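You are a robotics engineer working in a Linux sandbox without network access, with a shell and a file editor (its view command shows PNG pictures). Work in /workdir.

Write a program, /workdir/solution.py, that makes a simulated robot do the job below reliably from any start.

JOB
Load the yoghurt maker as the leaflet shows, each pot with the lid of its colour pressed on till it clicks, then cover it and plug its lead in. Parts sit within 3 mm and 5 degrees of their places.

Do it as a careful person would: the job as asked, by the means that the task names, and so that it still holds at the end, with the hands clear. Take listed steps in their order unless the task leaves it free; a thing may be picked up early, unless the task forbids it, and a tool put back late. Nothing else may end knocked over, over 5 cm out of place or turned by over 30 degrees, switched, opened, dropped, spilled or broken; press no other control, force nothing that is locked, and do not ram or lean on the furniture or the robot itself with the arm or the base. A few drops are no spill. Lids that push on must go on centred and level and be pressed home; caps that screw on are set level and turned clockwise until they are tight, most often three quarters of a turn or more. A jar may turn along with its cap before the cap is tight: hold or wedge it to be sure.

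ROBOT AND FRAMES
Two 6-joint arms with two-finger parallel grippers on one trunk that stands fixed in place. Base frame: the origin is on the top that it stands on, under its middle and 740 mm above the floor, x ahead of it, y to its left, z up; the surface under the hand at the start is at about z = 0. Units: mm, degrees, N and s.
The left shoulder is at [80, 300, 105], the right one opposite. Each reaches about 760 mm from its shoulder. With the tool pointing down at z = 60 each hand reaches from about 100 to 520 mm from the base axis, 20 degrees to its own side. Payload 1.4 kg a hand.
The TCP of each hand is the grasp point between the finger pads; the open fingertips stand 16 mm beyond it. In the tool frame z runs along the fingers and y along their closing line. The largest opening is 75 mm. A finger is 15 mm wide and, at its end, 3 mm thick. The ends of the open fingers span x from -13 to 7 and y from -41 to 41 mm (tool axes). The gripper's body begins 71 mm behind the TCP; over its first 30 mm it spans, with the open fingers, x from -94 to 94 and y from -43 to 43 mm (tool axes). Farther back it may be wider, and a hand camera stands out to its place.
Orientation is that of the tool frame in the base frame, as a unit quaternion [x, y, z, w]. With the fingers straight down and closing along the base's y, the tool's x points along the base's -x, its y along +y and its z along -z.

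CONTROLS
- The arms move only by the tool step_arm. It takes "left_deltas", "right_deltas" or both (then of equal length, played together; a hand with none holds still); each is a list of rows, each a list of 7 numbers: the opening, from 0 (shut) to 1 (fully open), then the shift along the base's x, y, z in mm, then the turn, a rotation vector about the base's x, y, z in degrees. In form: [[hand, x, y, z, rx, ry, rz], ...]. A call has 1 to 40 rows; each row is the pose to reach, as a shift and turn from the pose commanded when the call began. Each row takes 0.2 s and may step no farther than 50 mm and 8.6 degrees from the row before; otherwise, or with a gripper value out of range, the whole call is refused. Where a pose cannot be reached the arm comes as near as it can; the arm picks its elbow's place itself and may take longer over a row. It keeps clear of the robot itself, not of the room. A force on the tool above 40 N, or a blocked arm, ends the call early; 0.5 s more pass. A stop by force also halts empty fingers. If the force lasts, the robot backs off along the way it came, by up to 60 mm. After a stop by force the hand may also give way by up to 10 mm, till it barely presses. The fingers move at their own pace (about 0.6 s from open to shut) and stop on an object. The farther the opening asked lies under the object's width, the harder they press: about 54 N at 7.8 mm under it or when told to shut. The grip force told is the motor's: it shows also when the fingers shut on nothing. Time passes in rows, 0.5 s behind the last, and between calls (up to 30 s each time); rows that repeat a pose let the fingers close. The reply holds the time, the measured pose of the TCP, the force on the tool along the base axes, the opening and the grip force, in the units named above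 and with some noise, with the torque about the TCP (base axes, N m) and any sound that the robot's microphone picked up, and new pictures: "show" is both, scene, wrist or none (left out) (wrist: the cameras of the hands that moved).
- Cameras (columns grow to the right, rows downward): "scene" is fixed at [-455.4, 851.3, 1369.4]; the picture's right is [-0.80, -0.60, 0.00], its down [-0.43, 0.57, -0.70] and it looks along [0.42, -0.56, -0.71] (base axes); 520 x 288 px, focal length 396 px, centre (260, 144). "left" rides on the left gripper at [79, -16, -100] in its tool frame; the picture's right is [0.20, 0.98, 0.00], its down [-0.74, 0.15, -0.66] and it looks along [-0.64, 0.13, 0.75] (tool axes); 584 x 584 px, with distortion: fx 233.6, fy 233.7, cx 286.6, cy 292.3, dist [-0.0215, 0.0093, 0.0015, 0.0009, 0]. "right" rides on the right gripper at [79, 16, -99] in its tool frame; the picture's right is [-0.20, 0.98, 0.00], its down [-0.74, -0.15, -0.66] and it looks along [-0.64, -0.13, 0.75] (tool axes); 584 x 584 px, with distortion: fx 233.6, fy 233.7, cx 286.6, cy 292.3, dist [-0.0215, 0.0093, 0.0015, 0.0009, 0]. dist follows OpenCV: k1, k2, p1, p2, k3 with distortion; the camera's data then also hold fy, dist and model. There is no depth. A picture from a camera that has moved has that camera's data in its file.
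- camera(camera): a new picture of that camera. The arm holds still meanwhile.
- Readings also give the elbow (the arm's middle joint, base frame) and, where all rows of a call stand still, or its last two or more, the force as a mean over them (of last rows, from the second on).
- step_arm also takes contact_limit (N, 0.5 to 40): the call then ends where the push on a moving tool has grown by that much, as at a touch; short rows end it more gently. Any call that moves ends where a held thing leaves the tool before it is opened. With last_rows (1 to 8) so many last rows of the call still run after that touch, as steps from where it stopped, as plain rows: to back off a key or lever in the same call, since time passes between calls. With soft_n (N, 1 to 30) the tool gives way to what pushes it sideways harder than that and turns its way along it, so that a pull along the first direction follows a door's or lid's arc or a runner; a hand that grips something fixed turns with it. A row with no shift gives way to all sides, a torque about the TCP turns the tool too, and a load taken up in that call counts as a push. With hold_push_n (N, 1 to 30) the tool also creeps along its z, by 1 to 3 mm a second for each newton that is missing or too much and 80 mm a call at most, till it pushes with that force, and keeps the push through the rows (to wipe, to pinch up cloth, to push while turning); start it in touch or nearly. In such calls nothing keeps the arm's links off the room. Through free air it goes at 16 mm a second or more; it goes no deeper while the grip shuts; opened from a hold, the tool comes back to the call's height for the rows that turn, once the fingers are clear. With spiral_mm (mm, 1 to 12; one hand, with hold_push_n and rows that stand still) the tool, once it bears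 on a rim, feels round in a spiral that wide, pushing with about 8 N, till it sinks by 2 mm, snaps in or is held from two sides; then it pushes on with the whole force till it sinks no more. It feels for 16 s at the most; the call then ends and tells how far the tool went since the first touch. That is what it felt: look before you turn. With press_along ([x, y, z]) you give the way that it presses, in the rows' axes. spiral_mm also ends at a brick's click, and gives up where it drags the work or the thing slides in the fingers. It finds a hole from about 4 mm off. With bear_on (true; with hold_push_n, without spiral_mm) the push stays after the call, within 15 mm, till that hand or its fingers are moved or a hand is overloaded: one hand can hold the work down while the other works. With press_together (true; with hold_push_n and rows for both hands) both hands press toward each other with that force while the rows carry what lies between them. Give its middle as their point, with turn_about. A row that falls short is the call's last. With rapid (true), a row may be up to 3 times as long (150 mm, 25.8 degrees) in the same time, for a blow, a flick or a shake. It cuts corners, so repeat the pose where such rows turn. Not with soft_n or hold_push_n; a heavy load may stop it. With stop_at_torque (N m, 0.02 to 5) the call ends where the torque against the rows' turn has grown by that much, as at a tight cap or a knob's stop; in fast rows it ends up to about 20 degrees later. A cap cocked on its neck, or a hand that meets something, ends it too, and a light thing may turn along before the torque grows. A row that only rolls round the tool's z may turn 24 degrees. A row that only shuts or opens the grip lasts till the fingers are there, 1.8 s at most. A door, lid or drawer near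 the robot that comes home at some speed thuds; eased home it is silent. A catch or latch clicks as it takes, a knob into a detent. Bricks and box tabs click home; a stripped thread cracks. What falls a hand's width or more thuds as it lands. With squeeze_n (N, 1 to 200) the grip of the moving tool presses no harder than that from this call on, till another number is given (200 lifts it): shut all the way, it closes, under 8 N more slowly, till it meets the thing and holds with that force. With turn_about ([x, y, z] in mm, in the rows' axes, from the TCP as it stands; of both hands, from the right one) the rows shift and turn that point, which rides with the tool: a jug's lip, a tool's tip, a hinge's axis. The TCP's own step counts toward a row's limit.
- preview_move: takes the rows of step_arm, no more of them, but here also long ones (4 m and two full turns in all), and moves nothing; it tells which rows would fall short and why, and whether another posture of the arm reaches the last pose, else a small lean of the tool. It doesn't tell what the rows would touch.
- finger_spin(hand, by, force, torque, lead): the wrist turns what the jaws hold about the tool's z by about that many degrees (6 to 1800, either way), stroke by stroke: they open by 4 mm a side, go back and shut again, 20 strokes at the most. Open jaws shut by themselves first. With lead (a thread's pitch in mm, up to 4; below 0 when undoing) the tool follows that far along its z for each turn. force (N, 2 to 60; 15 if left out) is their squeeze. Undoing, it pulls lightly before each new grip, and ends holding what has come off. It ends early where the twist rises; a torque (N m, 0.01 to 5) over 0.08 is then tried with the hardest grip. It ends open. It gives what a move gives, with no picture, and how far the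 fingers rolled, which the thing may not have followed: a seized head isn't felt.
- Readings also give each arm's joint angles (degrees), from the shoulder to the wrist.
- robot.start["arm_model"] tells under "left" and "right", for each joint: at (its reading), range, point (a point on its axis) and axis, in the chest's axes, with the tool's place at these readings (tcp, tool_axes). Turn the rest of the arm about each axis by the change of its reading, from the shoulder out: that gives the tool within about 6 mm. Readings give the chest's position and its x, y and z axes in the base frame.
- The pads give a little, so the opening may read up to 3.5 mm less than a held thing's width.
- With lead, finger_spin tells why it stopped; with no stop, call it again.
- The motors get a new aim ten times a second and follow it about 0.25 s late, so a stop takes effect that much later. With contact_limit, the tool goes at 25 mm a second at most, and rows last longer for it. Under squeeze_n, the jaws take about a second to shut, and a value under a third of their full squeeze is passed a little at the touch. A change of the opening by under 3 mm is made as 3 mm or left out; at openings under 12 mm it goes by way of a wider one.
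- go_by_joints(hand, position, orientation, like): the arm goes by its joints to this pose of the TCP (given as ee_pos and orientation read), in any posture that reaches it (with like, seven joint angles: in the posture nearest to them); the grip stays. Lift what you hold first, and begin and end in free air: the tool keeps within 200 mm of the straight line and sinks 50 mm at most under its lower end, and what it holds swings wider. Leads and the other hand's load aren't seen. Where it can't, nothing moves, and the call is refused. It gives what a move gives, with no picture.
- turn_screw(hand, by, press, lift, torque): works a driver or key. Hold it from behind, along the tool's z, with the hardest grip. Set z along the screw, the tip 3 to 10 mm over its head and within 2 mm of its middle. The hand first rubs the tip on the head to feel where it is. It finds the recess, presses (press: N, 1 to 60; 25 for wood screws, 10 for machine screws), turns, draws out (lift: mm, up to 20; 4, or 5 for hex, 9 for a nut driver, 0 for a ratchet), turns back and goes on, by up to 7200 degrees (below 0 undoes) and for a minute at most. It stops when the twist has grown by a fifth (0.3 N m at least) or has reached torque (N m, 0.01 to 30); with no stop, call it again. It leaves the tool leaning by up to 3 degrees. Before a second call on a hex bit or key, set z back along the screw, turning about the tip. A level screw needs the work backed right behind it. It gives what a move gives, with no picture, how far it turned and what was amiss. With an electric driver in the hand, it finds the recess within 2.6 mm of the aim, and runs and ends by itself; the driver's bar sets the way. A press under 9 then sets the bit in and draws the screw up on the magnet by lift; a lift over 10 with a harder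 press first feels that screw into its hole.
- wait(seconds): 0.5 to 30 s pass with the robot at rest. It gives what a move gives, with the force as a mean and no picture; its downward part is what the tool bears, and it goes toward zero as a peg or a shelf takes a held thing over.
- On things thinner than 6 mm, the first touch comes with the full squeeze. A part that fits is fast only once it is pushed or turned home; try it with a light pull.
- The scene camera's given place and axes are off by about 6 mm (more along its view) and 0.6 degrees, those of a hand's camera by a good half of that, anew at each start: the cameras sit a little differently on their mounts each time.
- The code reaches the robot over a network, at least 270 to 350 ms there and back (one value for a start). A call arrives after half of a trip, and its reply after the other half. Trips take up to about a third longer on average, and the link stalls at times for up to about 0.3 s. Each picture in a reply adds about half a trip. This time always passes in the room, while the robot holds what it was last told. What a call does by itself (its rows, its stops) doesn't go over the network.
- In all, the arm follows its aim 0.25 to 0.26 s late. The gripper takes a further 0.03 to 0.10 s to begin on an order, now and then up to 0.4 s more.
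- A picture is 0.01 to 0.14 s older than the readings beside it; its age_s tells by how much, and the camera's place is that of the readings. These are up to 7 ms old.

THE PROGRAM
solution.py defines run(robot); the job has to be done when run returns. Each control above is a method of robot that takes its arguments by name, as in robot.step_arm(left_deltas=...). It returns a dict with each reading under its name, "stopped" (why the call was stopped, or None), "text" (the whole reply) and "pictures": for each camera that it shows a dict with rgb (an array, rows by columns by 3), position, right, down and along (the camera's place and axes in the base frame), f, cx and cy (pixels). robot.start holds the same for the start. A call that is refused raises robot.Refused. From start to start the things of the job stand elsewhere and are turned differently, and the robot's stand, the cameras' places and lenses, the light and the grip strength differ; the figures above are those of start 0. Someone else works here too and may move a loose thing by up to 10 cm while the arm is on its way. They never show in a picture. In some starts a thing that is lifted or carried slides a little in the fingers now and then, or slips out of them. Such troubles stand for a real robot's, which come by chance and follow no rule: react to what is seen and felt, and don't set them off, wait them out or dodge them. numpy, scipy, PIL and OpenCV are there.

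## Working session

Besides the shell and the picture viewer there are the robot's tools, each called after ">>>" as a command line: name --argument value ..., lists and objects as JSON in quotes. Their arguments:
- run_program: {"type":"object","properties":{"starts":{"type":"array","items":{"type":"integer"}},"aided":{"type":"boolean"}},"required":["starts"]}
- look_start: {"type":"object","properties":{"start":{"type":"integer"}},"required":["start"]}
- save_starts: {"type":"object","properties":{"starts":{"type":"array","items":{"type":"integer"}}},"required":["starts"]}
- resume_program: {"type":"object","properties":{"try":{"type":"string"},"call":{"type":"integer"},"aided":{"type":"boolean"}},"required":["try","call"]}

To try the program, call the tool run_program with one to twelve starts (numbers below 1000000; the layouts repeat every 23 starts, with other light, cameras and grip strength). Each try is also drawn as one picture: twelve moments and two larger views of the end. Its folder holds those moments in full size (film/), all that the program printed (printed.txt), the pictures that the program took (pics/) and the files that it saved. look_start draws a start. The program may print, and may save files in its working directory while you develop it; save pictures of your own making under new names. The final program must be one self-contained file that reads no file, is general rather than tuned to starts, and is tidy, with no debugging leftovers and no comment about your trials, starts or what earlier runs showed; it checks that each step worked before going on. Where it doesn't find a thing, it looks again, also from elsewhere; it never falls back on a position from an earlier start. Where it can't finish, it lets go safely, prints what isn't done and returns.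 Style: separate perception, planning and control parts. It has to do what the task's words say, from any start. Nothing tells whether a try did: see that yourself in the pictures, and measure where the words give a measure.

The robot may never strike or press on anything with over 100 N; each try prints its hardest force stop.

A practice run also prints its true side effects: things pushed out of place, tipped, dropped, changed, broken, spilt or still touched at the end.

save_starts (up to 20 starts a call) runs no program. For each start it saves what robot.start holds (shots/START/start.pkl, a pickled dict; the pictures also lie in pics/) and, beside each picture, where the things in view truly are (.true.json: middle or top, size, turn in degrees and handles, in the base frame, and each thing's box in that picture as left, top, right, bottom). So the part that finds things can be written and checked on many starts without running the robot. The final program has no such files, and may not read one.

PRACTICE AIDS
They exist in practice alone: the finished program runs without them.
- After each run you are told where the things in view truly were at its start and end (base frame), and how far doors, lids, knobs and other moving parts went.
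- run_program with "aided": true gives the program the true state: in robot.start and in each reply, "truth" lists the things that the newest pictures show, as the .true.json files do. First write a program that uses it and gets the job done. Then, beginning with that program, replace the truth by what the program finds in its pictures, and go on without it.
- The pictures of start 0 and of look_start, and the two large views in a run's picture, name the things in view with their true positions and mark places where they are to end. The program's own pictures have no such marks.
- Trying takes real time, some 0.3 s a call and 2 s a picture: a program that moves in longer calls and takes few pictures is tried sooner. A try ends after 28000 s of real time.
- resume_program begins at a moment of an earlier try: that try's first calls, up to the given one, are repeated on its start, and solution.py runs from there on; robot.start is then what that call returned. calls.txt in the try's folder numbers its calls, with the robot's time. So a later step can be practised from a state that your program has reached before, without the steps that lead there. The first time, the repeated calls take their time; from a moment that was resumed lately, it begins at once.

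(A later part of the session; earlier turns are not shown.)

```bash
cd /workdir && cat src/10_head.py src/55_scene.py src/45_find.py
```

```text
"""Load a yoghurt maker with seven pots, lid them, cover it and plug it in.

The file has five parts: geometry, perception, planning, control and the job.
Units are mm, degrees and N. Poses are 4 x 4 matrices in the base frame.
"""
import math
import re
from contextlib import suppress
from dataclasses import dataclass, replace
from functools import cache, partial
from itertools import islice, product

import cv2
import numpy as np
from scipy import ndimage
from scipy.optimize import least_squares
from scipy.spatial.transform import Rotation


class Trouble(Exception):
    """A step did not work out as it should."""
# =============================================================================
# Perception: the map of the table
# =============================================================================

def in_hand(tool, thing):
    """A loose thing as it sits between fingers that shut on it, posed in the tool frame."""
    backwards = thing.kind in POINTED and unit(heading_of(tool)) @ thing.pose[:3, 0] < 0
    pose = inverse(tool) @ unturned(thing.pose) @ turn(2, heading_of(tool) + 180 * backwards)
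    up = pose[:3, 2] * [1, 0, 1] / math.hypot(pose[0, 2], pose[2, 2])
    across = np.array([0.0, math.copysign(1, pose[1, 1]), 0.0])
    pose[:3, :3], pose[1, 3] = np.transpose([np.cross(across, up), across, up]), 0.0
    return replace(thing, pose=pose, perch=0.0)


def measure_load(view, load):
    """Update a held thing's pose in the tool frame: it can slide along the fingers and pivot between them."""
    pivot = shift(*apply(inverse(load.pose), (0, 0, 11)))
    last = view.tool @ load.pose @ pivot
    low = apply(inverse(view.tool @ load.pose), view.eye)[2] < COVER_TOP + 15
    if load.kind == "fallen pot" or load.kind == "cover" and low:
        return      # too little shows of the pot, and of the cover's knob
    loose, sure = (0.25, 0.7) if load.kind == "plug" else (1.0, 0.9)    # a plug's outline hardly tells its pitch

    def shape(eye):
        return held_edges(load, apply(pivot, eye)) - np.r_[pivot[:3, 3], np.zeros(6)]

    def fit_from(x, z, pitch, doubt, reaches):
        freedom = [doubt, 0.3, doubt, 0, loose * doubt, 0]
        return fit_edges(view, shape, last @ shift(x, 0, z) @ turn(1, pitch), freedom, reaches)

    def merit(fit):
        change = difference(last, fit.pose)
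        return fit.score * (1 - 0.02 * length(change[:3]) - 0.003 * length(change[3:]))

    fit = fit_from(0, 0, 0, 1.5, (4, 3, 2, 2))
    if fit.share < sure:
        starts = product((-8, -4, 0, 4, 8), (-12, -8, -4, 0, 4), (-14, -7, 0, 7, 14))
        slid = max((fit_from(*start, 2.5, (7, 4, 3, 2, 2)) for start in starts), key=merit)
        fit = slid if merit(slid) > 1.05 * merit(fit) + 2 else fit
    if fit.share > 0.55:
        load.pose = inverse(view.tool) @ fit.pose @ inverse(pivot)


class Scene:
    """What the pictures so far tell: the maker, what is in it, the loose things and the bare table."""

    def __init__(self):
        self.maker = None
        self.fitted = []    # things in or on the maker, posed in its frame
        self.loose = []
        self.hints = []     # places where something went missing
        self.bare = np.zeros(GRID.shape[:2], bool)

    def on_maker(self, part):
        return replace(part, pose=self.maker.pose @ part.pose)

    def things(self):
        """Everything known, posed in the base frame."""
        return self.loose + ([self.maker, *map(self.on_maker, self.fitted)] if self.maker else [])

    def solids(self, without=()):
        return [solid for thing in self.things() if thing not in without for solid in thing.solids]

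    def of_kind(self, kind, colour):
        """The loose things of this sort that are worth going to. One that has fallen onto the maker goes first."""
        things = [thing for thing in self.loose if thing.is_a(kind, colour)]
        most = max((thing.support for thing in things), default=0)
        return ([thing for thing in things if thing.perch]
                or [thing for thing in things if thing.support > min(0.5 * most, 0.7)])

    def take_in(self, view, held=None, missing=None):
        """Bring the map up to date with a picture."""
        view.blockers = [thing.blocker for thing in self.things() + [held] if thing and thing not in self.loose]
        self.loose = [thing for thing in self.loose if not self._is_gone(view, thing)]
        for one in find_things(view, 0.7, missing):
            self._add(one)
        view.blockers = []
        table, seen = overhead(view, "table", 0)
        near = np.linalg.norm(GRID - view.eye, axis=2) < 2.3 * view.eye[2]
        self.bare |= ndimage.binary_erosion((table > 0.7) & (seen > 0.9) & near, iterations=2)

    @staticmethod
    def _is_gone(view, thing):
        size = 6 if thing.kind in ("cover", "plug") else 16
        if length(view.eye - thing.place) > 25 * size or thing.error > size:
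            return False
        return view.share("table", apply(thing.pose, rings((size, 1.5 * size), MIDDLE[thing.kind]))) > 0.9

    def _add(self, one):
        if apart(one.place, self.maker.place) < RADIUS["maker"] + 15:
            return
        pose, support = standing(one.place, one.yaw), one.share / one.error ** 0.5
        for thing in sorted(self.loose, key=lambda thing: length(thing.place - one.place)):
            gate = min(70, 15 + 2 * (thing.error + one.error))
            if (thing.kind, thing.colour) == (one.kind, one.colour) and apart(thing.place, one.place) < gate:
                thing.support += support
                if one.error < max(thing.error, 3.5):
                    thing.pose, thing.error = pose, one.error
                return
        self.loose.append(Thing(one.kind, one.colour, pose, one.error, support))
        if one.error < 5 and (one.kind, one.colour) != ("lid", "white"):    # a pot's top can pass for a white lid
            self._oust_others(self.loose[-1])

    def _oust_others(self, sure):
        """Strike out whatever was thought to stand where this thing surely does."""
        self.loose = [thing for thing in self.loose if thing is sure or "plug" in (thing.kind, sure.kind)
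                      or apart(thing.place, sure.place) > RADIUS[thing.kind] + RADIUS[sure.kind] - 20]

    def find_stray(self, view, missing):
        """Enter a missing thing if the picture shows that it has fallen onto the maker."""
        self.loose = [thing for thing in self.loose if not thing.perch]
        parts = [thing for thing in self.things() if thing not in self.loose]
        view.blockers = [part.blocker for part in parts]
        fits = [fit_standing(view, guess, 9, 7.0) for guess in stray_guesses(missing, self.maker.pose)]
        view.blockers = []
        for stray, share in sorted(filter(None, fits), key=lambda fit: -fit[1]):
            new = all(length(stray.place - part.place) > 12 for part in parts if part.kind == stray.kind)
            if new and share > (0.8 if stray.colour == "white" else 0.7):
                self.loose.append(replace(stray, perch=stray.place[2]))
                return

    def confirm(self, view, thing, doubt):
        """Measure a loose thing in a close picture. False if it is not where it was."""
        view.blockers = [other.blocker for other in self.things() if other is not thing and other.error < 8]
        fit = fit_standing(view, thing, doubt, 5.0, 0.8) or fit_standing(view, thing, doubt + 9, 10.0, 0.8)
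        view.blockers = []
        if not fit or not -10 < fit[0].place[2] - thing.perch < 17:
            return False
        thing.pose, thing.error, thing.support = fit[0].pose, 1.5, thing.support + 1
        thing.upturned = thing.kind == "lid" and is_upturned(view, thing)
        self._oust_others(thing)
        return True

    def review(self, view, place):
        """Measure what is thought to stand at a place. What does not show loses support, and at last its entry."""
        for thing in sorted(self.loose, key=lambda thing: -thing.support):
            if thing in self.loose and apart(thing.place, place) < 40 and not self.confirm(view, thing, 12):
                thing.support -= 0.5
        self.loose = [thing for thing in self.loose if thing.support > 0]

    def forget(self, thing):
        self.loose = [other for other in self.loose if other is not thing]
        self.hints.append(thing.place)

    def lifted(self, thing):
        self.loose.remove(thing)
        self.bare |= np.linalg.norm(GRID - thing.place, axis=2) < RADIUS[thing.kind] + 15

    def track_maker(self, view, held=None, doubt=5.0):
        """Measure the maker, with what stands in it, in a close picture. False if it does not show."""
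        parts, sure = [Thing("maker", "white", np.eye(4))] + self.fitted, 0.52
        if held and held.kind == "cover":       # only the lids show well through it
            parts, sure = [part for part in self.fitted if part.kind == "lid"], 0.35

        def fit_from(x, y, doubt):
            return fit_maker(view, shift(x, y, 0) @ self.maker.pose, doubt, partial(stack_edges, parts))

        view.blockers = [held.blocker] if held else []
        fit = best_fit([fit_from(0, 0, doubt / 2), fit_from(0, 0, doubt)])
        if fit.share < sure:    # it may have been moved
            steps = range(-105, 106, 15)
            far = best_fit(fit_from(x, y, 10) for x, y in product(steps, steps) if math.hypot(x, y) < 112)
            fit = far if far.score > 1.1 * fit.score and far.share > 0.8 * sure else fit
        view.blockers = []
        if fit.share < 0.6 * sure or fit.count < 35:
            return False
        self.maker.pose = standing(apply(fit.pose, DECK * UP) - DECK * UP, bearing(fit.pose[:, 0]))
        return True

    def track_socket(self, view, held):
        """Measure the socket's boss from above. False if it does not show."""
        view.blockers = [(held.pose, 18.0, HEIGHT["plug"])]
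        fits = [fit_edges(view, boss_edges, self.maker.pose, [doubt, doubt, 0.3, 0, 0, 0.3], reaches)
                for doubt, reaches in ((2, (5, 3, 2, 2)), (6, (20, 14, 10, 6, 4, 3, 2)))]
        view.blockers = []
        fit = max(fits, key=lambda fit: fit.count)
        shows = fit.share > 0.55 and fit.count > 15
        if shows:
            self.maker.pose = fit.pose
        return shows

    def admit(self, view, part):
        """Count a part, posed in the maker's frame, as fitted if the picture shows it there and all the way down."""
        thing = self.on_maker(part)
        fit = fit_edges(view, thing.edges, thing.pose, [3, 3, 2, 0, 0, 0], (8, 5, 3, 2))
        sits = fit.share > 0.3 and fit.pose[2, 3] < thing.place[2] + 3.3
        if sits:
            self.fitted.append(part)
        return sits

    def charted(self, places, radius):
        """For each place, how much of the table round it has been seen to bear nothing but known things."""
        known = self.bare.copy()
        for x, y, size, _ in self.solids():
            known |= np.hypot(GRID[..., 0] - x, GRID[..., 1] - y) < size + 30
        shares = ring_share((known.astype(np.float32), np.ones(known.shape, np.float32)), 0, radius, 0)
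        return ndimage.map_coordinates(shares, (np.reshape(places, (-1, 3)) - GRID[0, 0]).T[:2] / CELL, order=0)

    def has_room(self, thing, place, margin=8.0):
        return all(apart(solid, place) > solid[2] + RADIUS[thing.kind] + margin for solid in self.solids([thing]))

    def free_spots(self, thing, margin):
        """Places on the bare table with room for the thing, for fingers round it and for a margin more."""
        bare = self.bare if thing.kind != "cover" else ndimage.binary_closing(self.bare, iterations=5)
        room = ndimage.distance_transform_edt(bare, CELL)
        for x, y, radius, _ in self.solids([thing]):
            room = np.minimum(room, np.hypot(GRID[..., 0] - x, GRID[..., 1] - y) - radius - 25)
        return GRID[::3, ::3][room[::3, ::3] > RADIUS[thing.kind] + margin - 4]
# =============================================================================
# Perception: finding things in pictures
# =============================================================================

PERCHES = {"pot": 32.0, "fallen pot": 44.0, "lid": 82.0, "cover": 54.0}    # about where things land on the maker
CELL, SIGHT = 5.0, 880.0
GRID = np.stack(np.meshgrid(np.arange(-120, 950, CELL), np.arange(-900, 901, CELL), [0.0], indexing="ij"), -1)[:, :, 0]


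def overhead(view, name, z):
    """A colour class as seen from above on a level plane, and where that plane is seen."""
    pixels = view.project(GRID + z * UP)
    seen = view.sample(view.clear, pixels) * (np.linalg.norm(GRID - view.eye, axis=2) < SIGHT)
    return view.sample(view.classes[name], pixels) * seen, seen


def overhead_of_all(views, name, z):
    parts = [overhead(view, name, z) for view in views]
    seen = sum(part[1] for part in parts)
    return sum(part[0] for part in parts) / np.maximum(seen, 1), np.minimum(seen, 1)


def ring_share(layer, inner, outer, least=0.5):
    """For each cell, the class's share in a ring round it; nan where too little is seen."""
    steps = np.arange(-(outer // CELL), outer // CELL + 1) * CELL
    distance = np.hypot(*np.meshgrid(steps, steps))
    kernel = ((distance >= inner) & (distance <= outer)).astype(np.float32)
    hits, seen = (cv2.filter2D(part, -1, kernel / kernel.sum(), borderType=cv2.BORDER_CONSTANT) for part in layer)
    return np.where(seen > least, hits / np.maximum(seen, 1e-6), np.nan)


def peaks(score, least, spacing, most):
    """Places of the best local maxima of a score over the grid."""
    score = cv2.GaussianBlur(np.nan_to_num(score, nan=0.0), (0, 0), 1)
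    cells = np.argwhere((score == ndimage.maximum_filter(score, int(spacing / CELL))) & (score > least))
    places = []
    for cell in sorted(map(tuple, cells), key=lambda cell: -score[cell]):
        if all(length(GRID[cell] - other) > spacing / 2 for other in places):
            places.append(GRID[cell])
    return places[:most]


def round_spots(view, name, z, radius, most, margin=8):
    """Places where a colour class fills a disc and little of the ring round it, the nearest first."""
    layer = overhead(view, name, z)
    inside, around = ring_share(layer, 0, radius), ring_share(layer, radius + margin, radius + margin + 8, 0.3)
    return sorted(peaks(np.where(inside > 0.6, inside - around, 0), 0.3, 45, most),
                  key=lambda place: length(place - view.eye))


def pot_spots(view):
    """Places with a white disc over them, or with a pale top over something that stands out on the table."""
    table = overhead(view, "table", 6)
    upright = (ring_share(table, 0, 18) < 0.3) & (ring_share(overhead(view, "pale", FILL_LEVEL), 0, 17) > 0.8)
    feet = peaks(np.where(upright, ring_share(table, 31, 39), 0), 0.3, 45, 12)
    return round_spots(view, "white", FILL_LEVEL, 19, 14) + feet


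@dataclass(eq=False)
class Sighting:
    """One thing in one picture."""
    view: View
    kind: str
    colour: str
    local: np.ndarray   # its middle in the camera's frame
    yaw: float
    share: float

    @property
    def place(self):
        """Where its sight line puts its foot on the table."""
        ray = self.view.camera[:3, :3] @ self.local
        return (self.view.eye + ray * (MIDDLE[self.kind] - self.view.eye[2]) / ray[2]) * [1, 1, 0]

    @property
    def error(self):
        """How far that place may be off, by the camera's tilt and, if it is low, by its height."""
        distance, height = length(self.local), max(self.view.eye[2] - MIDDLE[self.kind], 1)
        return 1 + (0.008 * distance + 10 * max(0.0, 1 - height / 100)) * distance / height


def sighting(view, thing, share):
    local = apply(inverse(view.camera) @ thing.pose, MIDDLE[thing.kind] * UP)
    return Sighting(view, thing.kind, thing.colour, local, bearing(thing.pose[:, 0]), share)


def reaches_for(view, place, doubt):
    """Search widths in pixels that narrow down from a doubt in mm."""
    widest = 2 + 1.2 * doubt * view.focal[0] / length(view.eye - place)
    return [reach for reach in (24, 16, 10, 6, 4) if reach < widest + 2] + [3, 2, 2]


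def fit_standing(view, thing, doubt, rise, enough=2.0):
    """A loose thing as this picture has it, with the share of its edges found; None if it is not there.

    Its colours have to be right too, unless enough of its edges are found.
    """
    askew = 12 * bool(thing.perch)
    freedom = [doubt, doubt, rise, askew, askew, 12 * (thing.kind in POINTED)]
    fit = fit_edges(view, thing.edges, thing.pose, freedom, reaches_for(view, thing.place, doubt))
    found = replace(thing, pose=fit.pose)
    least = 0.55 if thing.kind == "fallen pot" else 0.63
    stands = fit.share > least and fit.count >= 14 and abs(found.place[2] - thing.perch) < 4 + 3 * rise
    return (found, fit.share) if stands and (fit.share > enough or looks_right(view, found)) else None


def plug_ways(view, place):
    """The likeliest turns of a plug lying here: its lead leaves at the tail."""
    def evidence(yaw):
        pose = standing(place, yaw)
        body = [(x, y, 10) for x in (-12, 0, 12) for y in (-6, 0, 6)] + [(22, 0, 8), (-22, 0, 8), (-30, 0, 5)]
        around = [(x, y, 4) for x in (-10, 0, 10) for y in (-19, 19)] + [(40, y, 4) for y in (-8, 0, 8)]
        return np.nan_to_num(view.share("dark", apply(pose, body)) - view.share("dark", apply(pose, around)))

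    best = max(range(0, 360, 15), key=evidence)
    return best, best + 180


def has_lead(view, plug):
    """Whether a dark line runs off behind the plug."""
    rows = apply(plug.pose, [[(-behind, y, 4) for y in range(-14, 15, 2)] for behind in (36, 42, 48, 54)])
    green = np.maximum(view.sample(view.image, view.project(rows))[..., 1], 1)
    return np.mean(view.sees(rows).all(1) * (1 - green.min(1) / green.mean(1))) > 0.15


def is_credible(view, thing, share):
    """What may point any way is easily seen where it is not, so it takes more to believe in it."""
    return has_lead(view, thing) if thing.kind == "plug" else thing.kind != "fallen pot" or share > 0.74


def candidates(view, missing):
    """Guesses at things in a picture, as lists of alternatives. A missing pot may lie on its side."""
    if missing and missing.kind.endswith("pot"):
        for place in round_spots(view, "other", MIDDLE["fallen pot"], 34, 8):
            yield [Thing("fallen pot", missing.colour, standing(place + along * unit(yaw), yaw))
                   for yaw, along in product(range(0, 360, 20), (-4, 4))]
    for place in pot_spots(view):
        label = place + front(27, (28, 34, 40), view.eye - place)
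        colours = [colour for colour in ("yellow", "purple") if view.share(colour, label) > 0.15]
        yield [Thing("pot", colour, standing(place)) for colour in colours or ("white", "yellow", "purple")]
    for colour in ("yellow", "purple", "white"):
        for place in round_spots(view, colour, 10, 26, 8):
            yield [Thing("lid", colour, standing(place))]
    for place in round_spots(view, "green", MIDDLE["cover"], 13, 4, 20):
        yield [Thing("cover", "green", standing(place))]
    for place in round_spots(view, "dark", 10, 9, 4, 22):
        yield [Thing("plug", "dark", standing(place, yaw)) for yaw in plug_ways(view, place)]


def stray_guesses(missing, maker):
    """Guesses at a missing thing all over a maker in this pose."""
    steps = range(-108, 109, 18)
    for kind, x, y in product(PERCHES, steps, steps):
        if kind.endswith(missing.kind) and math.hypot(x, y) < RADIUS["maker"]:
            for yaw in range(0, 360, 30 if kind in POINTED else 360):
                pose = maker @ standing((x, y, PERCHES[kind]), yaw)
                yield Thing(kind, missing.colour, pose, error=4.0, support=0.5, perch=PERCHES[kind])


def find_things(view, slack, missing=None):
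    """Sightings of loose things; slack is the doubt in the camera's tilt, in degrees."""
    found, blockers = [], list(view.blockers)
    for guesses in candidates(view, missing):
        rise = 1.5 + math.radians(slack) * length(guesses[0].place - view.eye)
        fits = [fit for fit in (fit_standing(view, guess, rise + 8, rise) for guess in guesses)
                if fit and is_credible(view, *fit)]
        if fits:
            thing, share = max(fits, key=lambda fit: fit[1])
            found.append(sighting(view, thing, share))
            view.blockers.append(thing.blocker)
    view.blockers = blockers
    return found


def group(sightings, gate):
    """Sort sightings into groups that show the same thing."""
    groups = []
    for one in sorted(sightings, key=lambda one: one.error):
        near = [(length(one.place - members[0].place), index) for index, members in enumerate(groups)
                if (members[0].kind, members[0].colour) == (one.kind, one.colour)
                and all(other.view is not one.view for other in members)]
        if near and min(near)[0] < gate(one):
            groups[min(near)[1]].append(one)
        else:
            groups.append([one])
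    return groups


def fit_maker(view, pose, doubt, shape=maker_edges):
    """The maker's pose in this view, starting from one that may be off by doubt."""
    freedom = [doubt, doubt, 2.5, 0.6, 0.6, doubt * 0.7]
    return fit_edges(view, shape, pose, freedom, reaches_for(view, pose[:3, 3], doubt))


def socket_evidence(views, pose):
    """How well a boss and, a quarter turn on, a panel stand out from the maker in this pose."""
    boss = [[x, y, 28.0] for x in (120, 124, 128) for y in (-9, 0, 9)]
    panel = [[x, 119.0, z] for x in (-30, -20, -10, 0, 10, 20, 30) for z in (14, 22, 30)]
    beside = [[x, y, 28.0] for x in (124, 128) for y in (-32, -28, 28, 32)]
    score = 0.0
    for view in views:
        kept, view.blockers = view.blockers, [(pose, RADIUS["maker"], HEIGHT["maker"])]
        score += np.nan_to_num(view.share("table", apply(pose, beside)) - 2 * view.share("table", apply(pose, boss)))
        score += np.nan_to_num(2 * view.share("green", apply(pose, panel)))
        view.blockers = kept
    return score


def find_maker(views):
    """The empty maker's pose, or None."""
    inside = ring_share(overhead_of_all(views, "pale", DECK), 0, 100)
    around = ring_share(overhead_of_all(views, "table", DECK), 125, 150, 0.3)
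    for place in peaks(np.where(inside > 0.6, inside + around, 0), 0.9, 150, 3):
        whole = apply(standing(place), rings((50, 100), DECK))
        best = max(views, key=lambda view: view.sees(whole).mean() / length(view.eye - place))
        fit = max((fit_maker(best, standing(place, yaw), 12) for yaw in range(0, 60, 10)), key=lambda fit: fit.count)
        if fit.share > 0.55 and fit.count > 60:
            pose = standing(fit.pose[:3, 3] * [1, 1, 0], bearing(fit.pose[:, 0]))
            return max((pose @ turn(2, 60 * k) for k in range(6)), key=lambda pose: socket_evidence(views, pose))
    return None


def maker_sightings(views, pose):
    """For every other outer well, its sightings in the views that show the maker well."""
    fits = [(view, fit_maker(view, pose, 6)) for view in views]
    return [[sighting(view, Thing("maker", "white", fit.pose @ shift(*well)), fit.share)
             for view, fit in fits if fit.share > 0.55 and fit.count > 70] for well in WELLS[1::2]]
```

```bash
cd /workdir && cat src/75_handle.py
```

```text
# =============================================================================
# Control: handling things
# =============================================================================

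class Handler:
    """Takes things and sets them down, checking each move by eye and by feel."""

    def __init__(self, arms, scene, planner):
        self.arms, self.scene, self.planner = arms, scene, planner
        self.way_back = None    # the shaft down which the held thing gets back onto the table
        self.maker_slid = 0.0   # how far the plug has pushed the maker
        self.regrips = 0        # how often the plug has been put back to be gripped anew

    def go(self, arm, end, then=()):
        opening = arm.opening if arm.load else arm.asked_opening
        arm.follow(self.planner.route(arm, end, opening, arm.load) + list(then))

    def park(self, arm):
        if apart(arm.tool[:3, 3], rest_pose(arm)[:3, 3]) > 30:
            self.go(arm, rest_pose(arm))

    def travel(self, arm, end, opening=None, then=()):
        """Go to a pose at the height of travel, with the other arm out of the way, and look."""
        for other in self.arms:
            if other is not arm:
                self.park(other)
        if opening is not None:
            arm.asked_opening = opening
        self.go(arm, end, then)
        return arm.view()

    def descend(self, arm, shaft, height, opening=None):
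        return self.travel(arm, shaft.top, opening, shaft.between(shaft.height, min(height, shaft.height)))

    def look_at(self, place, arm=None, missing=None):
        view = self.travel(*self.planner.lookout(place, arm), FULL_OPENING)
        self.scene.take_in(view, missing=missing)
        if missing and apart(place, self.scene.maker.place) < 10:
            self.scene.track_maker(view)
            self.scene.find_stray(view, missing)
        self.scene.review(view, place)

    def inspect(self, move):
        """Hover over a thing and measure it and its neighbours. False if it is not there."""
        arm, opening = move.arm, move.pick.opening or FULL_OPENING
        over = shaft_over(arm, move.pick.top, hand_balls(arm, opening), self.planner.ceiling, 0, LEEWAY) or move.pick
        view = self.travel(arm, over.top, opening)
        self.scene.take_in(view)
        if move.thing in self.scene.loose and self.scene.confirm(view, move.thing, 8):
            return True
        self.scene.forget(move.thing)
        return False

    def is_allowed(self, move):
        try:
            path = self.planner.route(move.arm, move.pick.top, move.pick.opening)[::-3][:30][::-1]
        except Trouble:
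            return False
        return move.arm.may_follow(path + [raised(move.pick.pose, -3)], move.pick.opening)

    def vetted(self, arm, plan):
        """The best move that plan() gives, leaving out any that the robot would not let this hovering arm make."""
        for _ in range(8):
            move = plan()
            if move is None or move.arm is not arm:
                break
            if self.is_allowed(move):
                return move
            self.planner.shun(move)
        return None

    def close_in(self, move):
        """Come down near a thing and measure it again. Returns the shaft to it."""
        arm, thing, shaft = move.arm, move.thing, move.pick
        hold, top = inverse(thing.pose) @ shaft.pose, max(0.0, thing.place[2]) + HEIGHT[thing.kind]
        near = max(top + 45 - shaft.pose[2, 3], top + 10 - (shaft.pose @ arm.calibration.mount)[2, 3])
        hidden = (move.action, thing.kind) == ("drag", "cover")     # shut fingers may hide its knob
        if not self.scene.confirm(self.descend(arm, shaft, near, shaft.opening), thing, 5) and not hidden:
            raise Trouble(f"the {thing.name} is no longer where it was")
        shaft = replace(shaft, pose=thing.pose @ hold)
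        arm.settle(shaft.at(top + 22 - shaft.pose[2, 3]), within=1.0)
        return shaft

    def grip(self, arm, shaft, kind):
        """Sink to the foot of a shaft and shut the fingers on what is there."""
        if arm.sink(shaft) > 6:
            raise Trouble(f"the fingers met something on their way to the {kind}")
        arm.set_opening(0)
        if not arm.holds(kind):
            raise Trouble(f"the fingers missed the {kind}")

    def pick_up(self, move, lift=60.0):
        arm, thing = move.arm, move.thing
        shaft = self.close_in(move)
        self.grip(arm, shaft, thing.kind)
        arm.load, self.way_back = in_hand(arm.tool, thing), shaft
        self.scene.lifted(thing)
        if thing.perch:
            self.way_back = self.planner.free_landing(arm) or shaft
        arm.nudge(shaft.at(20))
        arm.follow(shaft.between(30, min(lift, shaft.height)))
        self.check_load(arm)

    def check_load(self, arm):
        """Measure how the held thing sits in the fingers. Returns the picture, and the thing in the base frame."""
        view = arm.view()
        if not arm.holds(arm.load.kind):
            raise Trouble(f"the {arm.load.name} has slipped out of the fingers")
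        measure_load(view, arm.load)
        return view, replace(arm.load, pose=view.tool @ arm.load.pose)

    def let_go(self, arm, shaft):
        """Open the fingers, rise from the thing and look."""
        arm.set_opening(GRIPS[arm.load.kind].release)
        arm.load = None
        arm.nudge(raised(arm.tool, 22))
        arm.follow(shaft.between(35, max(35.0, min(65.0, shaft.height))))
        return arm.view()

    def set_down(self, arm, shaft):
        """Stand the held thing on the table at the foot of a shaft."""
        self.descend(arm, shaft, 30)
        self.check_load(arm)
        arm.settle(shaft.at(15), within=3.0)
        if arm.sink(shaft, beyond=20) > 15:
            raise Trouble(f"something is in the way of the {arm.load.name}")
        thing = replace(arm.load, pose=arm.tool @ arm.load.pose, error=4.0)
        thing.pose = standing(thing.place * [1, 1, 0], bearing(thing.pose[:, 0]))
        self.scene.loose.append(thing)
        self.let_go(arm, shaft)

    def stage(self, move):
        """Take a thing to a free place."""
        arm = move.arm
        self.pick_up(move)
        shaft = self.planner.landing("stage", arm, [move.goal])
        if shaft:
            self.travel(arm, shaft.top)
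            self.scene.take_in(*self.check_load(arm))
        if not shaft or not self.scene.has_room(arm.load, move.goal):
            self.planner.shun(move)
            shaft = self.way_back
        self.set_down(arm, shaft)

    def flip(self, move):
        """Take an upturned lid or a fallen pot, and set it right at a free place."""
        arm = move.arm
        self.pick_up(move)
        sites = islice(self.planner.flip_sites(arm, move.thing, arm.load), 4)
        spot, shaft = min(sites, key=lambda site: site[1].cost, default=(None, None))
        if not shaft:
            raise Trouble(f"there is no room to set the {move.thing.name} right")
        if move.thing.kind == "lid":
            self.wheel_over(arm, shaft, spot)
        else:
            arm.load = replace(arm.load, kind="pot", pose=arm.load.pose @ inverse(ON_FOOT))
            self.set_down(arm, shaft)

    def wheel_over(self, arm, shaft, spot):
        """Stand the held lid on its rim and wheel it over between the fingers, which hold it only lightly for that."""
        self.descend(arm, shaft, 25)
        arm.settle(shaft.at(12), within=2.0)
        self.scene.loose.append(replace(arm.load, pose=standing(spot), error=20.0, upturned=False))
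        arm.load, lead, onward = None, arm.lead(), shift(*(5 * unit(heading_of(shaft.pose))))
        arm.sink(shaft, beyond=12)
        touch = pose = arm.tool
        arm.set_squeeze(FLIP_SQUEEZE)
        try:
            for force in np.minimum(np.arange(3.0, 20.0, 1.5), FLIP_FORCE):
                if arm.short_of(touch, UP) < 10:
                    pose = onward @ pose
                    arm.bear(pose, -UP, force, lead)
            arm.bear(pose, -UP, 0, lead)
        finally:
            arm.asked_opening = GRIPS["lid"].release
            arm.set_squeeze(FULL_SQUEEZE)
        self.look_at(spot, arm)

    def drag(self, move):
        """Draw a thing over the table under the shut fingertips."""
        arm, thing = move.arm, move.thing
        shaft = self.close_in(move)
        lead, way = arm.lead(), (move.goal - thing.place) * [1, 1, 0]
        arm.sink(shaft, beyond=8)
        for pose in [shaft.pose] * 2 + line(shaft.pose, shift(*way) @ shaft.pose, 10):
            arm.bear(pose, -UP, DRAG_FORCE, lead)
        arm.bear(pose, -UP, 0, lead)
        followed = 0.75 if thing.kind == "lid" else 0.3      # the tips slide on it as well
        thing.pose, thing.error = shift(*(followed * way)) @ thing.pose, 12.0
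        arm.follow(line(arm.tool, raised(arm.tool, 50)))
        self.look_at(thing.place, arm)

    def find_maker_again(self, arm, held=None, doubt=5.0):
        """Measure the maker from where the hand is, wherever near its last place it now stands."""
        if not self.scene.track_maker(arm.view(), held, doubt):
            raise Trouble("the maker is not where it was")

    def turn_maker(self, angle, home):
        """Turn the empty maker by one stroke, and bring it back towards its home place."""
        move = self.planner.stroke(angle)
        arm, maker = move.arm, move.thing
        self.travel(arm, move.pick.top, GRIPS["maker"].approach)
        self.find_maker_again(arm, doubt=8)
        shaft = self.planner.stroke(angle).pick
        hold = inverse(maker.pose) @ shaft.pose
        self.descend(arm, shaft, 45)
        self.find_maker_again(arm)
        shaft = replace(shaft, pose=maker.pose @ hold)
        arm.settle(shaft.at(25), within=1.0)
        self.grip(arm, shaft, "maker")
        hold = inverse(maker.pose) @ arm.tool
        end = standing((*home[:2], maker.place[2]), bearing(maker.pose[:, 0]) + angle)
        for _ in range(2):
            arm.nudge(raised(maker.pose, 4) @ hold)
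        for pose in line(maker.pose, end, 20, 12):
            arm.nudge(raised(pose, 4) @ hold)
        reached = arm.tool @ inverse(hold)
        maker.pose = standing((*reached[:2, 3], end[2, 3]), bearing(reached[:, 0]))
        arm.follow([maker.pose @ hold])
        arm.set_opening(GRIPS["maker"].release)
        arm.follow(self.planner.way_up(arm, hand_balls(arm, arm.opening)))
        self.find_maker_again(arm, doubt=12)

    def bring(self, arm, seat, entry):
        """Carry the held thing to over its seat in the maker. Returns the shaft to the seat."""
        def plan():
            shaft = self.planner.landing("fit", arm, [apply(self.scene.maker.pose, seat)])
            if not shaft:
                raise Trouble(f"there is no room to fit the {arm.load.name} in this grip")
            return shaft

        self.travel(arm, plan().top)
        self.find_maker_again(arm, self.check_load(arm)[1], doubt=8)
        shaft = plan()
        self.descend(arm, shaft, entry + 12)
        return shaft

    def line_up(self, arm, shaft, seat, entry):
        """Steer the held thing by eye to the entry height straight over a seat. Returns the corrected shaft."""
        heading = bearing((shaft.pose @ arm.load.pose)[:, 0])
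        for _ in range(3):
            self.find_maker_again(arm, self.check_load(arm)[1])
            shaft = replace(shaft, pose=standing(apply(self.scene.maker.pose, seat), heading) @ inverse(arm.load.pose))
            miss = difference(shaft.at(entry), arm.tool)
            arm.settle(shaft.at(entry))
            if length(miss[:2]) < 2.5 and miss[2] < 6:
                break
        return shaft

    def insert(self, arm, seat, entry, depth):
        """Lower the held thing to within a depth of its seat, feeling round for the way in if it lands on a rim.

        Returns the shaft to the seat, and the motors' lead in free air.
        """
        shaft = self.bring(arm, seat, entry)
        for x, y in ((0, 0), (0, 0), (2.5, 0), (-2.5, 0), (0, 2.5), (0, -2.5)):
            shaft = self.line_up(arm, shaft, seat + (x, y, 0), entry)
            lead, arm.snapped = arm.lead(), False
            if arm.sink(shaft, beyond=10) < depth:
                return shaft, lead
            arm.bear(shaft.pose, -UP, 0, lead)
            arm.nudge(shaft.at(entry + 4))
        raise Trouble(f"the {arm.load.name} does not go down into its place")

    def rub_in(self, arm, shaft, lead):
        """Rub the held cover to all sides, so that it drops inside the maker's rim if it has landed on it."""
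        inward = bearing(arm.linkage.base - shaft.pose[:3, 3])
        for side in [10 * unit(inward + angle) for angle in range(0, 360, 60)] + [np.zeros(3)]:
            arm.bear(shaft.pose, -UP, 4, lead + arm.linkage.give(arm.joints, side))
        arm.bear(shaft.pose, -UP, 0, lead)

    def take_again(self, arm, shaft, load):
        """Go back down a shaft to a thing that has just been let go, and grip it as before."""
        arm.follow(shaft.between(arm.tool[2, 3] - shaft.pose[2, 3], 35))
        arm.settle(shaft.at(25), within=1.0)
        self.grip(arm, shaft, load.kind)
        arm.load = load

    def press_home(self, arm, shaft, lead):
        """Press the held lid down till it snaps on, and ease off. False if it does not."""
        with suppress(Trouble):     # the snap may come with a stop by force
            for force in np.arange(6, LID_FORCE + 1, 3):
                if not arm.snapped and arm.force[2] < 34:
                    arm.bear(shaft.pose, -UP, force, lead)
        arm.bear(shaft.pose, -UP, 0, lead)
        return arm.snapped

    def offer_plug(self, arm, aside):
        """Carry the held plug to just before and over the socket. Returns the tool's pose for the seated plug."""
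        def before(gap, height):    # with the nose a little up, for it droops under a push
            return self.scene.maker.pose @ shift(gap, aside, height) @ PLUG_SEAT @ turn(1, -2) @ inverse(arm.load.pose)

        if self.maker_slid > 100:
            raise Trouble("the maker slides away from the plug")
        arm.follow(sweep(arm.linkage.base, arm.tool, before(PLUG_NOSE + 22, 26), 15, 4))
        for gap, height in ((10, 14), (4, 10)):
            view, plug = self.check_load(arm)
            if not self.scene.track_socket(view, plug):
                raise Trouble("the socket is not to be seen")
            if lean(before(0, 0) @ DOWN) > 8 or self.regrips < 2 and has_swung(view, plug):
                self.regrips += 1
                raise Trouble("the plug has swung round in the fingers")
            arm.settle(before(PLUG_NOSE + gap, height), within=1.2)
        arm.sink(Shaft(before(PLUG_NOSE + 3, 3.5)))
        return before(0, 0)

    def enter_socket(self, arm, seated, way, lead):
        """Lean the plug on the socket's face and slide it down into the mouth. Returns the line to push along."""
        goal = raised(seated, 3.5)
        for force in (1, 3, 6):
            arm.bear(goal, way, force, lead)
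        on_face = arm.short_of(seated, way)
        for _ in range(10):
            entered = arm.short_of(seated, way) < on_face - 2
            if entered or arm.force[2] > arm.TOUCH + 1 or arm.short_of(seated, UP) > 3:
                break
            goal = raised(goal, -1.5)
            arm.bear(goal, way, 6, lead)
        return goal, on_face

    def push_plug(self, arm, seated):
        """Push the plug in till it snaps, rocking it if need be, and ease off. False if it does not snap.

        Under a firm push the plug also bears down on the socket, which holds the maker in its place.
        """
        way, lead, arm.snapped = -self.scene.maker.pose[:3, 0], arm.lead(), False
        goal, on_face = self.enter_socket(arm, seated, way, lead)

        def push(force, rock=(0, 0, 0)):
            """Bear on the plug, giving way to the socket in height and keeping it straight. Returns how far it went."""
            nonlocal goal
            before, down = arm.short_of(seated, way), np.interp(force, (15, 24), (0, 5))
            if not arm.snapped:
                rise = np.clip((arm.force[2] - 4 - down) / 6, -1, 1)
                goal = moved(goal, np.r_[0, 0, rise, 0.5 * difference(arm.tool, seated)[3:]])
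                arm.bear(moved(goal, np.r_[0, 0, 0, self.scene.maker.pose[:3, :3] @ rock]), way, force,
                         lead + arm.linkage.give(arm.joints, -down * UP))
            return before - arm.short_of(seated, way)

        with suppress(Trouble):     # the snap may come with a stop by force
            for force in range(9, 34, 3):
                slides = push(force) > 7 and force > 15
                nose_in = arm.short_of(seated, way) < on_face - 8.5
                if slides or length(arm.force) > 35.5 or force > 21 and not nose_in:
                    break
            for rock in ((0, 3.5, 0), (0, -3.5, 0), (0, 0, 3.5), (0, 0, -3.5)) if nose_in else ():
                if arm.short_of(seated, way) > -60:
                    push(15, rock)
                    push(min(force - 3 * slides, 30), rock)
        arm.bear(goal, way, 0, lead)
        self.note_slide((arm.tool - seated)[:3, 3] * [1, 1, 0] + (0 if arm.snapped else PLUG_NOSE / 2) * way, way)
        if not arm.snapped:
            self.pull_out(arm, goal, -way, lead)
        return arm.snapped

    def note_slide(self, slide, way):
        """Follow the maker if the plug has pushed it along."""
        if slide @ way > 5:
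            self.scene.maker.pose = shift(*slide) @ self.scene.maker.pose
            self.maker_slid += length(slide)

    def pull_out(self, arm, goal, way, lead):
        """Draw a plug that has not snapped in straight back till it is clear of the socket."""
        start = arm.tool
        for force in range(4, 25, 4):
            arm.bear(goal, way, force, lead)
            if arm.short_of(start, way) < -PLUG_NOSE - 5:
                break
        arm.bear(goal, way, 0, lead)

    def recover(self):
        """After trouble: rise clear, with the fingers open unless they hold their load, and look for what fell."""
        for arm in self.arms:
            lost, place = arm.load and not arm.holds(arm.load.kind) and arm.load, arm.tool[:3, 3] * [1, 1, 0]
            if lost:
                self.scene.hints.append(place)
                arm.load = None
            if not arm.load and arm.asked_opening == 0 and arm.opening > 3:
                arm.set_opening(min(FULL_OPENING, arm.opening + 14))
            if not arm.load or arm.load.kind != "plug":
                balls = np.vstack([hand_balls(arm, arm.opening), load_balls(arm.load)])
                arm.follow(self.planner.way_up(arm, balls))
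            if lost:
                self.look_at(place, arm, lost)
                if apart(place, self.scene.maker.place) < 2 * RADIUS["maker"]:
                    self.look_at(self.scene.maker.place, missing=lost)

    def put_back(self):
        """Return whatever is held to where it came from."""
        for arm in self.arms:
            if arm.load:
                self.set_down(arm, self.way_back)

    def put_aside(self):
        """Stand whatever is still held at a free place."""
        for arm in self.arms:
            if arm.load:
                self.set_down(arm, self.planner.free_landing(arm) or self.way_back)
```

```bash
cd /workdir && cat src/80_job.py src/70_control.py
```

```text
# =============================================================================
# The job
# =============================================================================

# As the leaflet shows: plain in the middle, then damson, then quince, which starts by the socket.
LEAFLET = [("white", 0), ("purple", 2), ("purple", 4), ("purple", 6), ("yellow", 1), ("yellow", 3), ("yellow", 5)]

# Stances (outward swing, radius, height, tilt) of a first and a second round of pictures.
SURVEYS = [[(40, 200, 250, 20), (-5, 200, 250, 20), (-50, 200, 250, 20),
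            (-60, 170, 170, 3), (0, 190, 170, 3), (60, 190, 170, 3)],
           [(55, 200, 250, 30), (15, 200, 250, 30), (-25, 200, 250, 30), (-65, 190, 200, 10), (60, 190, 170, 3)]]


class Job:
    TRIES = 5

    def __init__(self, robot):
        self.arms = [Arm(robot, "left"), Arm(robot, "right")]
        self.scene = Scene()
        self.planner = Planner(self.scene, self.arms)
        self.handler = Handler(self.arms, self.scene, self.planner)
        self.shots = {}

    def steps(self):
        """The steps in their order, as (description, method, arguments)."""
        return [("find the things", self.survey, ()),
                ("turn the socket towards the plug", self.face_socket, ()),
                *(("put a {} pot in well {}".format(*pot), self.load_pot, pot) for pot in LEAFLET),
                *(("press a {} lid on the pot in well {}".format(*pot), self.lid_pot, pot) for pot in LEAFLET),
                ("put the cover on", self.put_cover_on, ()),
                ("plug the lead in", self.plug_in, ())]

    def survey(self):
        """Look round with both hands, calibrate the arms and map the table."""
        stances = SURVEYS[bool(self.shots)]
        for arm in self.arms:
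            taken = []
            for swing, *rest in stances:
                self.handler.go(arm, stance(arm, -swing * arm.linkage.side, *rest))
                taken.append((arm.view(), arm.joints))
            arm.calibration.mount = measure_mount([view for view, _ in taken])
            for view, joints in taken:
                view.remount(arm.calibration.mount)
                self.shots[view] = arm.calibration, joints
        maker = calibrate_by_survey(self.shots)
        if maker is None:
            raise Trouble("the maker is not to be seen")
        self.scene.maker = Thing("maker", "white", maker, error=3.0)
        for view in self.shots:
            self.scene.take_in(view)
        self.shots.clear()

    def search(self, kind, colour, found):
        """Look where the thing was, on and behind the maker and all over the table, till found() gives something."""
        missing = Thing(kind, colour, np.eye(4))
        known = [thing.place for thing in self.scene.loose if thing.is_a(kind, colour)]
        maker = self.scene.maker.place
        behind = maker + 90 * unit(bearing(maker - self.planner.nearest_arm(maker).linkage.base))
        sweeps = [(place, arm) for arm in sorted(self.arms, key=lambda arm: apart(arm.linkage.base, maker))
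                  for swing, radius in product((0, 45, -45), (260, 480))
                  for place in [arm.linkage.base + radius * unit(swing)]
                  if radius < 300 or self.scene.charted(place, 120) > 0.88]
        places = [(place, None) for place in self.scene.hints[-2:][::-1] + known[:3] + [maker, behind]] + sweeps
        self.scene.hints = []
        result = found()
        while not result and places:
            self.handler.look_at(*places.pop(0), missing)
            result = found()
        if not result:
            raise Trouble(f"no {missing.name} is to be found within reach")
        return result

    def fetch(self, kind, colour, seat):
        """Get a thing into the hand that can fit it, by way of other places if need be. Returns that arm."""
        def next_move(things, at_hand=None):
            return self.planner.next_move(things, apply(self.scene.maker.pose, seat), at_hand)

        actions = {"fit": self.handler.pick_up, "stage": self.handler.stage, "drag": self.handler.drag,
                   "flip": self.handler.flip}
        for _ in range(10):
            for arm in self.arms:
                if arm.load:
                    return arm
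            move = self.search(kind, colour, lambda: next_move(self.scene.of_kind(kind, colour)))
            try:
                if self.handler.inspect(move):
                    move = self.handler.vetted(move.arm, partial(next_move, [move.thing], move.arm))
                    if move:
                        actions[move.action](move)
            except Trouble:
                self.planner.shun(move)
                raise
        raise Trouble(f"the {kind} could not be fetched")

    def find_plug(self):
        return self.search("plug", "dark", lambda: max(self.scene.of_kind("plug", "dark"), default=None,
                                                       key=lambda plug: plug.support))

    def face_socket(self):
        """While the maker is empty and light, turn it if the plug could not be pushed into its socket otherwise."""
        self.handler.look_at(self.find_plug().place)
        home = self.scene.maker.place.copy()
        for stroke in range(8):
            angle = self.planner.maker_turn(self.find_plug(), reluctance=0.7 if stroke else 2.0)
            if angle == 0:
                return
            self.handler.turn_maker(angle / math.ceil(abs(angle) / 45), home)
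        raise Trouble("the maker does not turn")

    def fitted(self, arm, shaft, seat):
        """Let go of the thing in its seat, and see that it stays there."""
        part = replace(arm.load, pose=seat)
        if not self.scene.admit(self.handler.let_go(arm, shaft), part):
            raise Trouble(f"the {part.name} is not in its place")

    def load_pot(self, colour, well):
        seat = WELLS[well] + WELL_FLOOR * UP
        arm = self.fetch("pot", colour, seat)
        shaft, _ = self.handler.insert(arm, seat, DECK - WELL_FLOOR + 10, depth=8)
        self.fitted(arm, shaft, standing(seat))

    def lid_pot(self, colour, well):
        seat = WELLS[well] + LID_SEAT * UP
        arm = self.fetch("lid", colour, seat)
        shaft, lead = self.handler.insert(arm, seat, WELL_FLOOR + HEIGHT["pot"] - LID_SEAT + 8, depth=7)
        if not self.handler.press_home(arm, shaft, lead):
            raise Trouble("the lid does not click")
        self.fitted(arm, shaft, standing(seat))

    def put_cover_on(self):
        seat = DECK * UP
        arm = self.fetch("cover", "green", seat)
        for _ in range(3):
            shaft, lead = self.handler.insert(arm, seat, LID_SEAT + HEIGHT["lid"] - DECK + 10, depth=10)
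            self.handler.rub_in(arm, shaft, lead)
            cover = arm.load
            with suppress(Trouble):
                return self.fitted(arm, shaft, standing(seat))
            self.handler.take_again(arm, shaft, cover)
        raise Trouble("the cover does not go down inside the rim")

    def plug_in(self):
        arm = next((arm for arm in self.arms if arm.load), None)
        if arm is None:
            plan = partial(self.planner.plugging, self.find_plug(), self.scene.maker.pose, margin=-6)
            move = plan()
            move = move and self.handler.inspect(move) and plan()
            if not move:
                raise Trouble("the plug cannot be taken")
            self.handler.pick_up(move, lift=40)
            arm = move.arm
        for aside in (0, -2.5, 2.5, -5, 5):
            if self.handler.push_plug(arm, self.handler.offer_plug(arm, aside)):
                break
        else:
            raise Trouble("the plug does not click in")
        balls = hand_balls(arm, GRIPS["plug"].release)
        seated = self.scene.maker.pose @ PLUG_SEAT @ inverse(arm.load.pose)
        shaft = shaft_over(arm, seated, balls, self.planner.ceiling, 0, LEEWAY) or Shaft(seated)
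        self.fitted(arm, shaft, PLUG_SEAT)

    def quietly(self, action, *arguments):
        """Carry out an action. Returns whatever trouble it ran into, or None, so that the job can end in order."""
        try:
            action(*arguments)
        except Exception as trouble:
            return trouble
        return None

    def attempt(self, action, arguments):
        """Try a step, and again after trouble. Returns the last trouble if it never works."""
        for _ in range(self.TRIES):
            trouble = self.quietly(action, *arguments)
            if trouble is None:
                break
            self.quietly(self.handler.recover)
            if self.quietly(self.handler.put_back):
                self.quietly(self.handler.recover)
        return trouble

    def run(self):
        steps = self.steps()
        for index, (description, action, arguments) in enumerate(steps):
            trouble = self.attempt(action, arguments)
            if trouble:
                print(f"Could not {description}: {trouble}.")
                print("Not done: " + "; ".join(step[0] for step in steps[index:]) + ".")
                self.quietly(self.handler.put_aside)
                break
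        else:
            print("The maker is loaded, covered and plugged in.")
        for arm in self.arms:
            self.quietly(self.handler.park, arm)


def run(robot):
    Job(robot).run()
# =============================================================================
# Control: moving soft arms precisely
# =============================================================================

def read_pose(reply, name):
    pose = shift(*reply[name + "_ee_pos"])
    pose[:3, :3] = Rotation.from_quat(reply[name + "_orientation"]).as_matrix()
    return pose


def stated_mount(reply, name):
    picture = reply["pictures"][name]
    camera = shift(*picture["position"])
    axes = np.transpose([picture["right"], picture["down"], picture["along"]])
    camera[:3, :3] = Rotation.from_matrix(axes).as_matrix()
    return inverse(read_pose(reply, name)) @ camera


class Arm:
    """One arm. It is told true poses, and corrects what its soft joints leave over."""
    ROW_SHIFT, ROW_TURN, ROW_ELBOW, CALL_ROWS = 46.0, 8.0, 8.0, 40
    TOUCH, BLOCKED = 5.0, 14.0

    def __init__(self, robot, name):
        self.robot, self.name = robot, name
        self.linkage = Linkage(name)
        self.calibration = Calibration(self.linkage)
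        self.calibration.mount = stated_mount(robot.start, name)
        self.note(robot.start)
        self.aim, self.asked_opening = self.read, FULL_OPENING
        self.load = None        # the held thing, posed in the tool frame
        self.snapped = False    # whether a snap was heard since this was last reset
        self.held_off = False   # whether the robot cut the last move short to keep clear of itself

    def note(self, reply):
        self.reply, self.read = reply, read_pose(reply, self.name)
        self.joints = self.linkage.joints(self.read)
        self.opening = reply[self.name + "_grip_width"]
        self.force = np.array(reply[self.name + "_ft_force"])

    @property
    def tool(self):
        return self.calibration.tool(self.joints)

    def view(self):
        """What the hand camera shows once the arm has stopped swinging."""
        for _ in range(0 if self.name in self.reply.get("pictures", {}) else 4):
            before = self.joints
            self.send([self.aim], look=True)
            if abs(self.joints - before).max() < 0.4:
                break
        return View(self.reply["pictures"][self.name], self.calibration.mount, self.tool, self.opening)

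    def as_read(self, pose):
        return self.linkage.forward(self.calibration.joints(pose))

    def deltas(self, start, aims, opening):
        return {self.name + "_deltas": [[opening / FULL_OPENING, *map(float, difference(start, aim))] for aim in aims]}

    def may_follow(self, path, opening):
        """Whether the robot would find the arm clear of itself all along a path of true poses."""
        reply = self.robot.preview_move(**self.deltas(self.aim, map(self.as_read, path), opening))
        return "would meet" not in reply["text"]

    def send(self, aims, look=False):
        """Play aims as rows; slowly with the cover, which swings easily."""
        poses, pace = [self.aim], 0.4 if self.load and self.load.kind == "cover" else 1.0
        for aim in aims:
            bend = abs(self.linkage.joints(aim)[2] - self.linkage.joints(poses[-1])[2])
            poses += line(poses[-1], aim, pace * self.ROW_SHIFT, pace * self.ROW_TURN, bend / (pace * self.ROW_ELBOW))
        for first in range(1, len(poses), self.CALL_ROWS):
            part = poses[first:first + self.CALL_ROWS]
            self.note(self.robot.step_arm(**self.deltas(poses[first - 1], part, self.asked_opening),
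                                          show="wrist" if look else "none"))
            text, stopped = self.reply["text"], self.reply["stopped"]
            self.snapped |= bool(re.search(r"heard.*(snap|click)", text))
            self.held_off = "would meet" in text
            fell_short = re.search(rf"out of reach[^(]*\b{len(part)}\b", text)
            self.aim = self.read if stopped else part[-1]
            if stopped:
                raise Trouble(f"the {self.name} arm was stopped")
            if self.held_off or fell_short:     # the motors' aim has stopped short too; the force tells where
                self.aim = self.linkage.forward(self.joints + self.linkage.give(self.joints, -self.force))
            if self.held_off:
                return

    def follow(self, path):
        """Move through true poses, leaving the joints' lag as it comes."""
        aims = [self.as_read(pose) for pose in path]
        for _ in range(4):
            self.send(aims + aims[-1:])
            miss = difference(self.read, aims[-1])
            if length(miss[:3]) < 24 and length(miss[3:]) < 6:
                return
            nearest = int(np.argmin([length(difference(self.read, aim)[:3]) for aim in aims]))
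            self.aim, aims = self.read, aims[nearest + 2:] or aims[-1:]
        raise Trouble(f"the {self.name} hand does not get to where it should")

    def nudge(self, pose):
        """Move straight to a true pose nearby, keeping up the lead that the aim has now."""
        change = difference(self.read, self.as_read(pose))
        if length(change[3:]) < 0.9:
            change[3:] = 0
        aim = moved(self.aim, change)
        self.send(line(self.aim, aim, 12) + [aim])

    def settle(self, pose, within=0.7, rise=4.0, tries=5):
        """Nudge the tool until the readings put it straight over or under the pose."""
        for _ in range(tries):
            miss = difference(self.tool, pose)
            if length(miss[:2]) < within and abs(miss[2]) < rise and length(miss[3:]) < 1.3:
                return
            self.nudge(raised(pose, -miss[2]) if abs(miss[2]) < rise else pose)
            if self.force[2] > self.BLOCKED + 6:
                raise Trouble(f"the {self.name} hand met something")

    def sink(self, shaft, beyond=0.0):
        """Feel down a shaft to its foot, or that much beyond. Returns the height at which the tool stopped."""
        for _ in range(40):
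            height = self.tool[2, 3] - shaft.pose[2, 3]
            if height < 0.8 - beyond or self.force[2] > (self.TOUCH if height < 6 else self.BLOCKED):
                break
            self.nudge(shaft.at(max(height - np.clip(height / 2, 2.5, 6), -beyond)))
            if self.held_off:
                break
        return self.tool[2, 3] - shaft.pose[2, 3]

    def lead(self):
        """How far the motors' aim is ahead of the joints."""
        return self.linkage.joints(self.aim) - self.joints

    def short_of(self, goal, way):
        return float((goal[:3, 3] - self.tool[:3, 3]) @ way)

    def bear(self, goal, way, force, lead):
        """Push along a way with a force beyond that of the given lead, keeping in line with the goal."""
        joints = self.calibration.joints(shift(*(-self.short_of(goal, way) * way)) @ goal)
        aim = self.linkage.forward(joints + lead + self.linkage.give(joints, force * way))
        self.send(line(self.aim, aim, 6) + [aim] * 2)

    def set_opening(self, opening):
        self.asked_opening = opening
        self.send([self.aim] * 3)

    def set_squeeze(self, force):
        rows = self.deltas(self.aim, [self.aim] * 5, self.asked_opening)
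        self.note(self.robot.step_arm(**rows, squeeze_n=force, show="none"))

    def holds(self, kind):
        return self.asked_opening == 0 and abs(self.opening - GRIPS[kind].width) < 4
```

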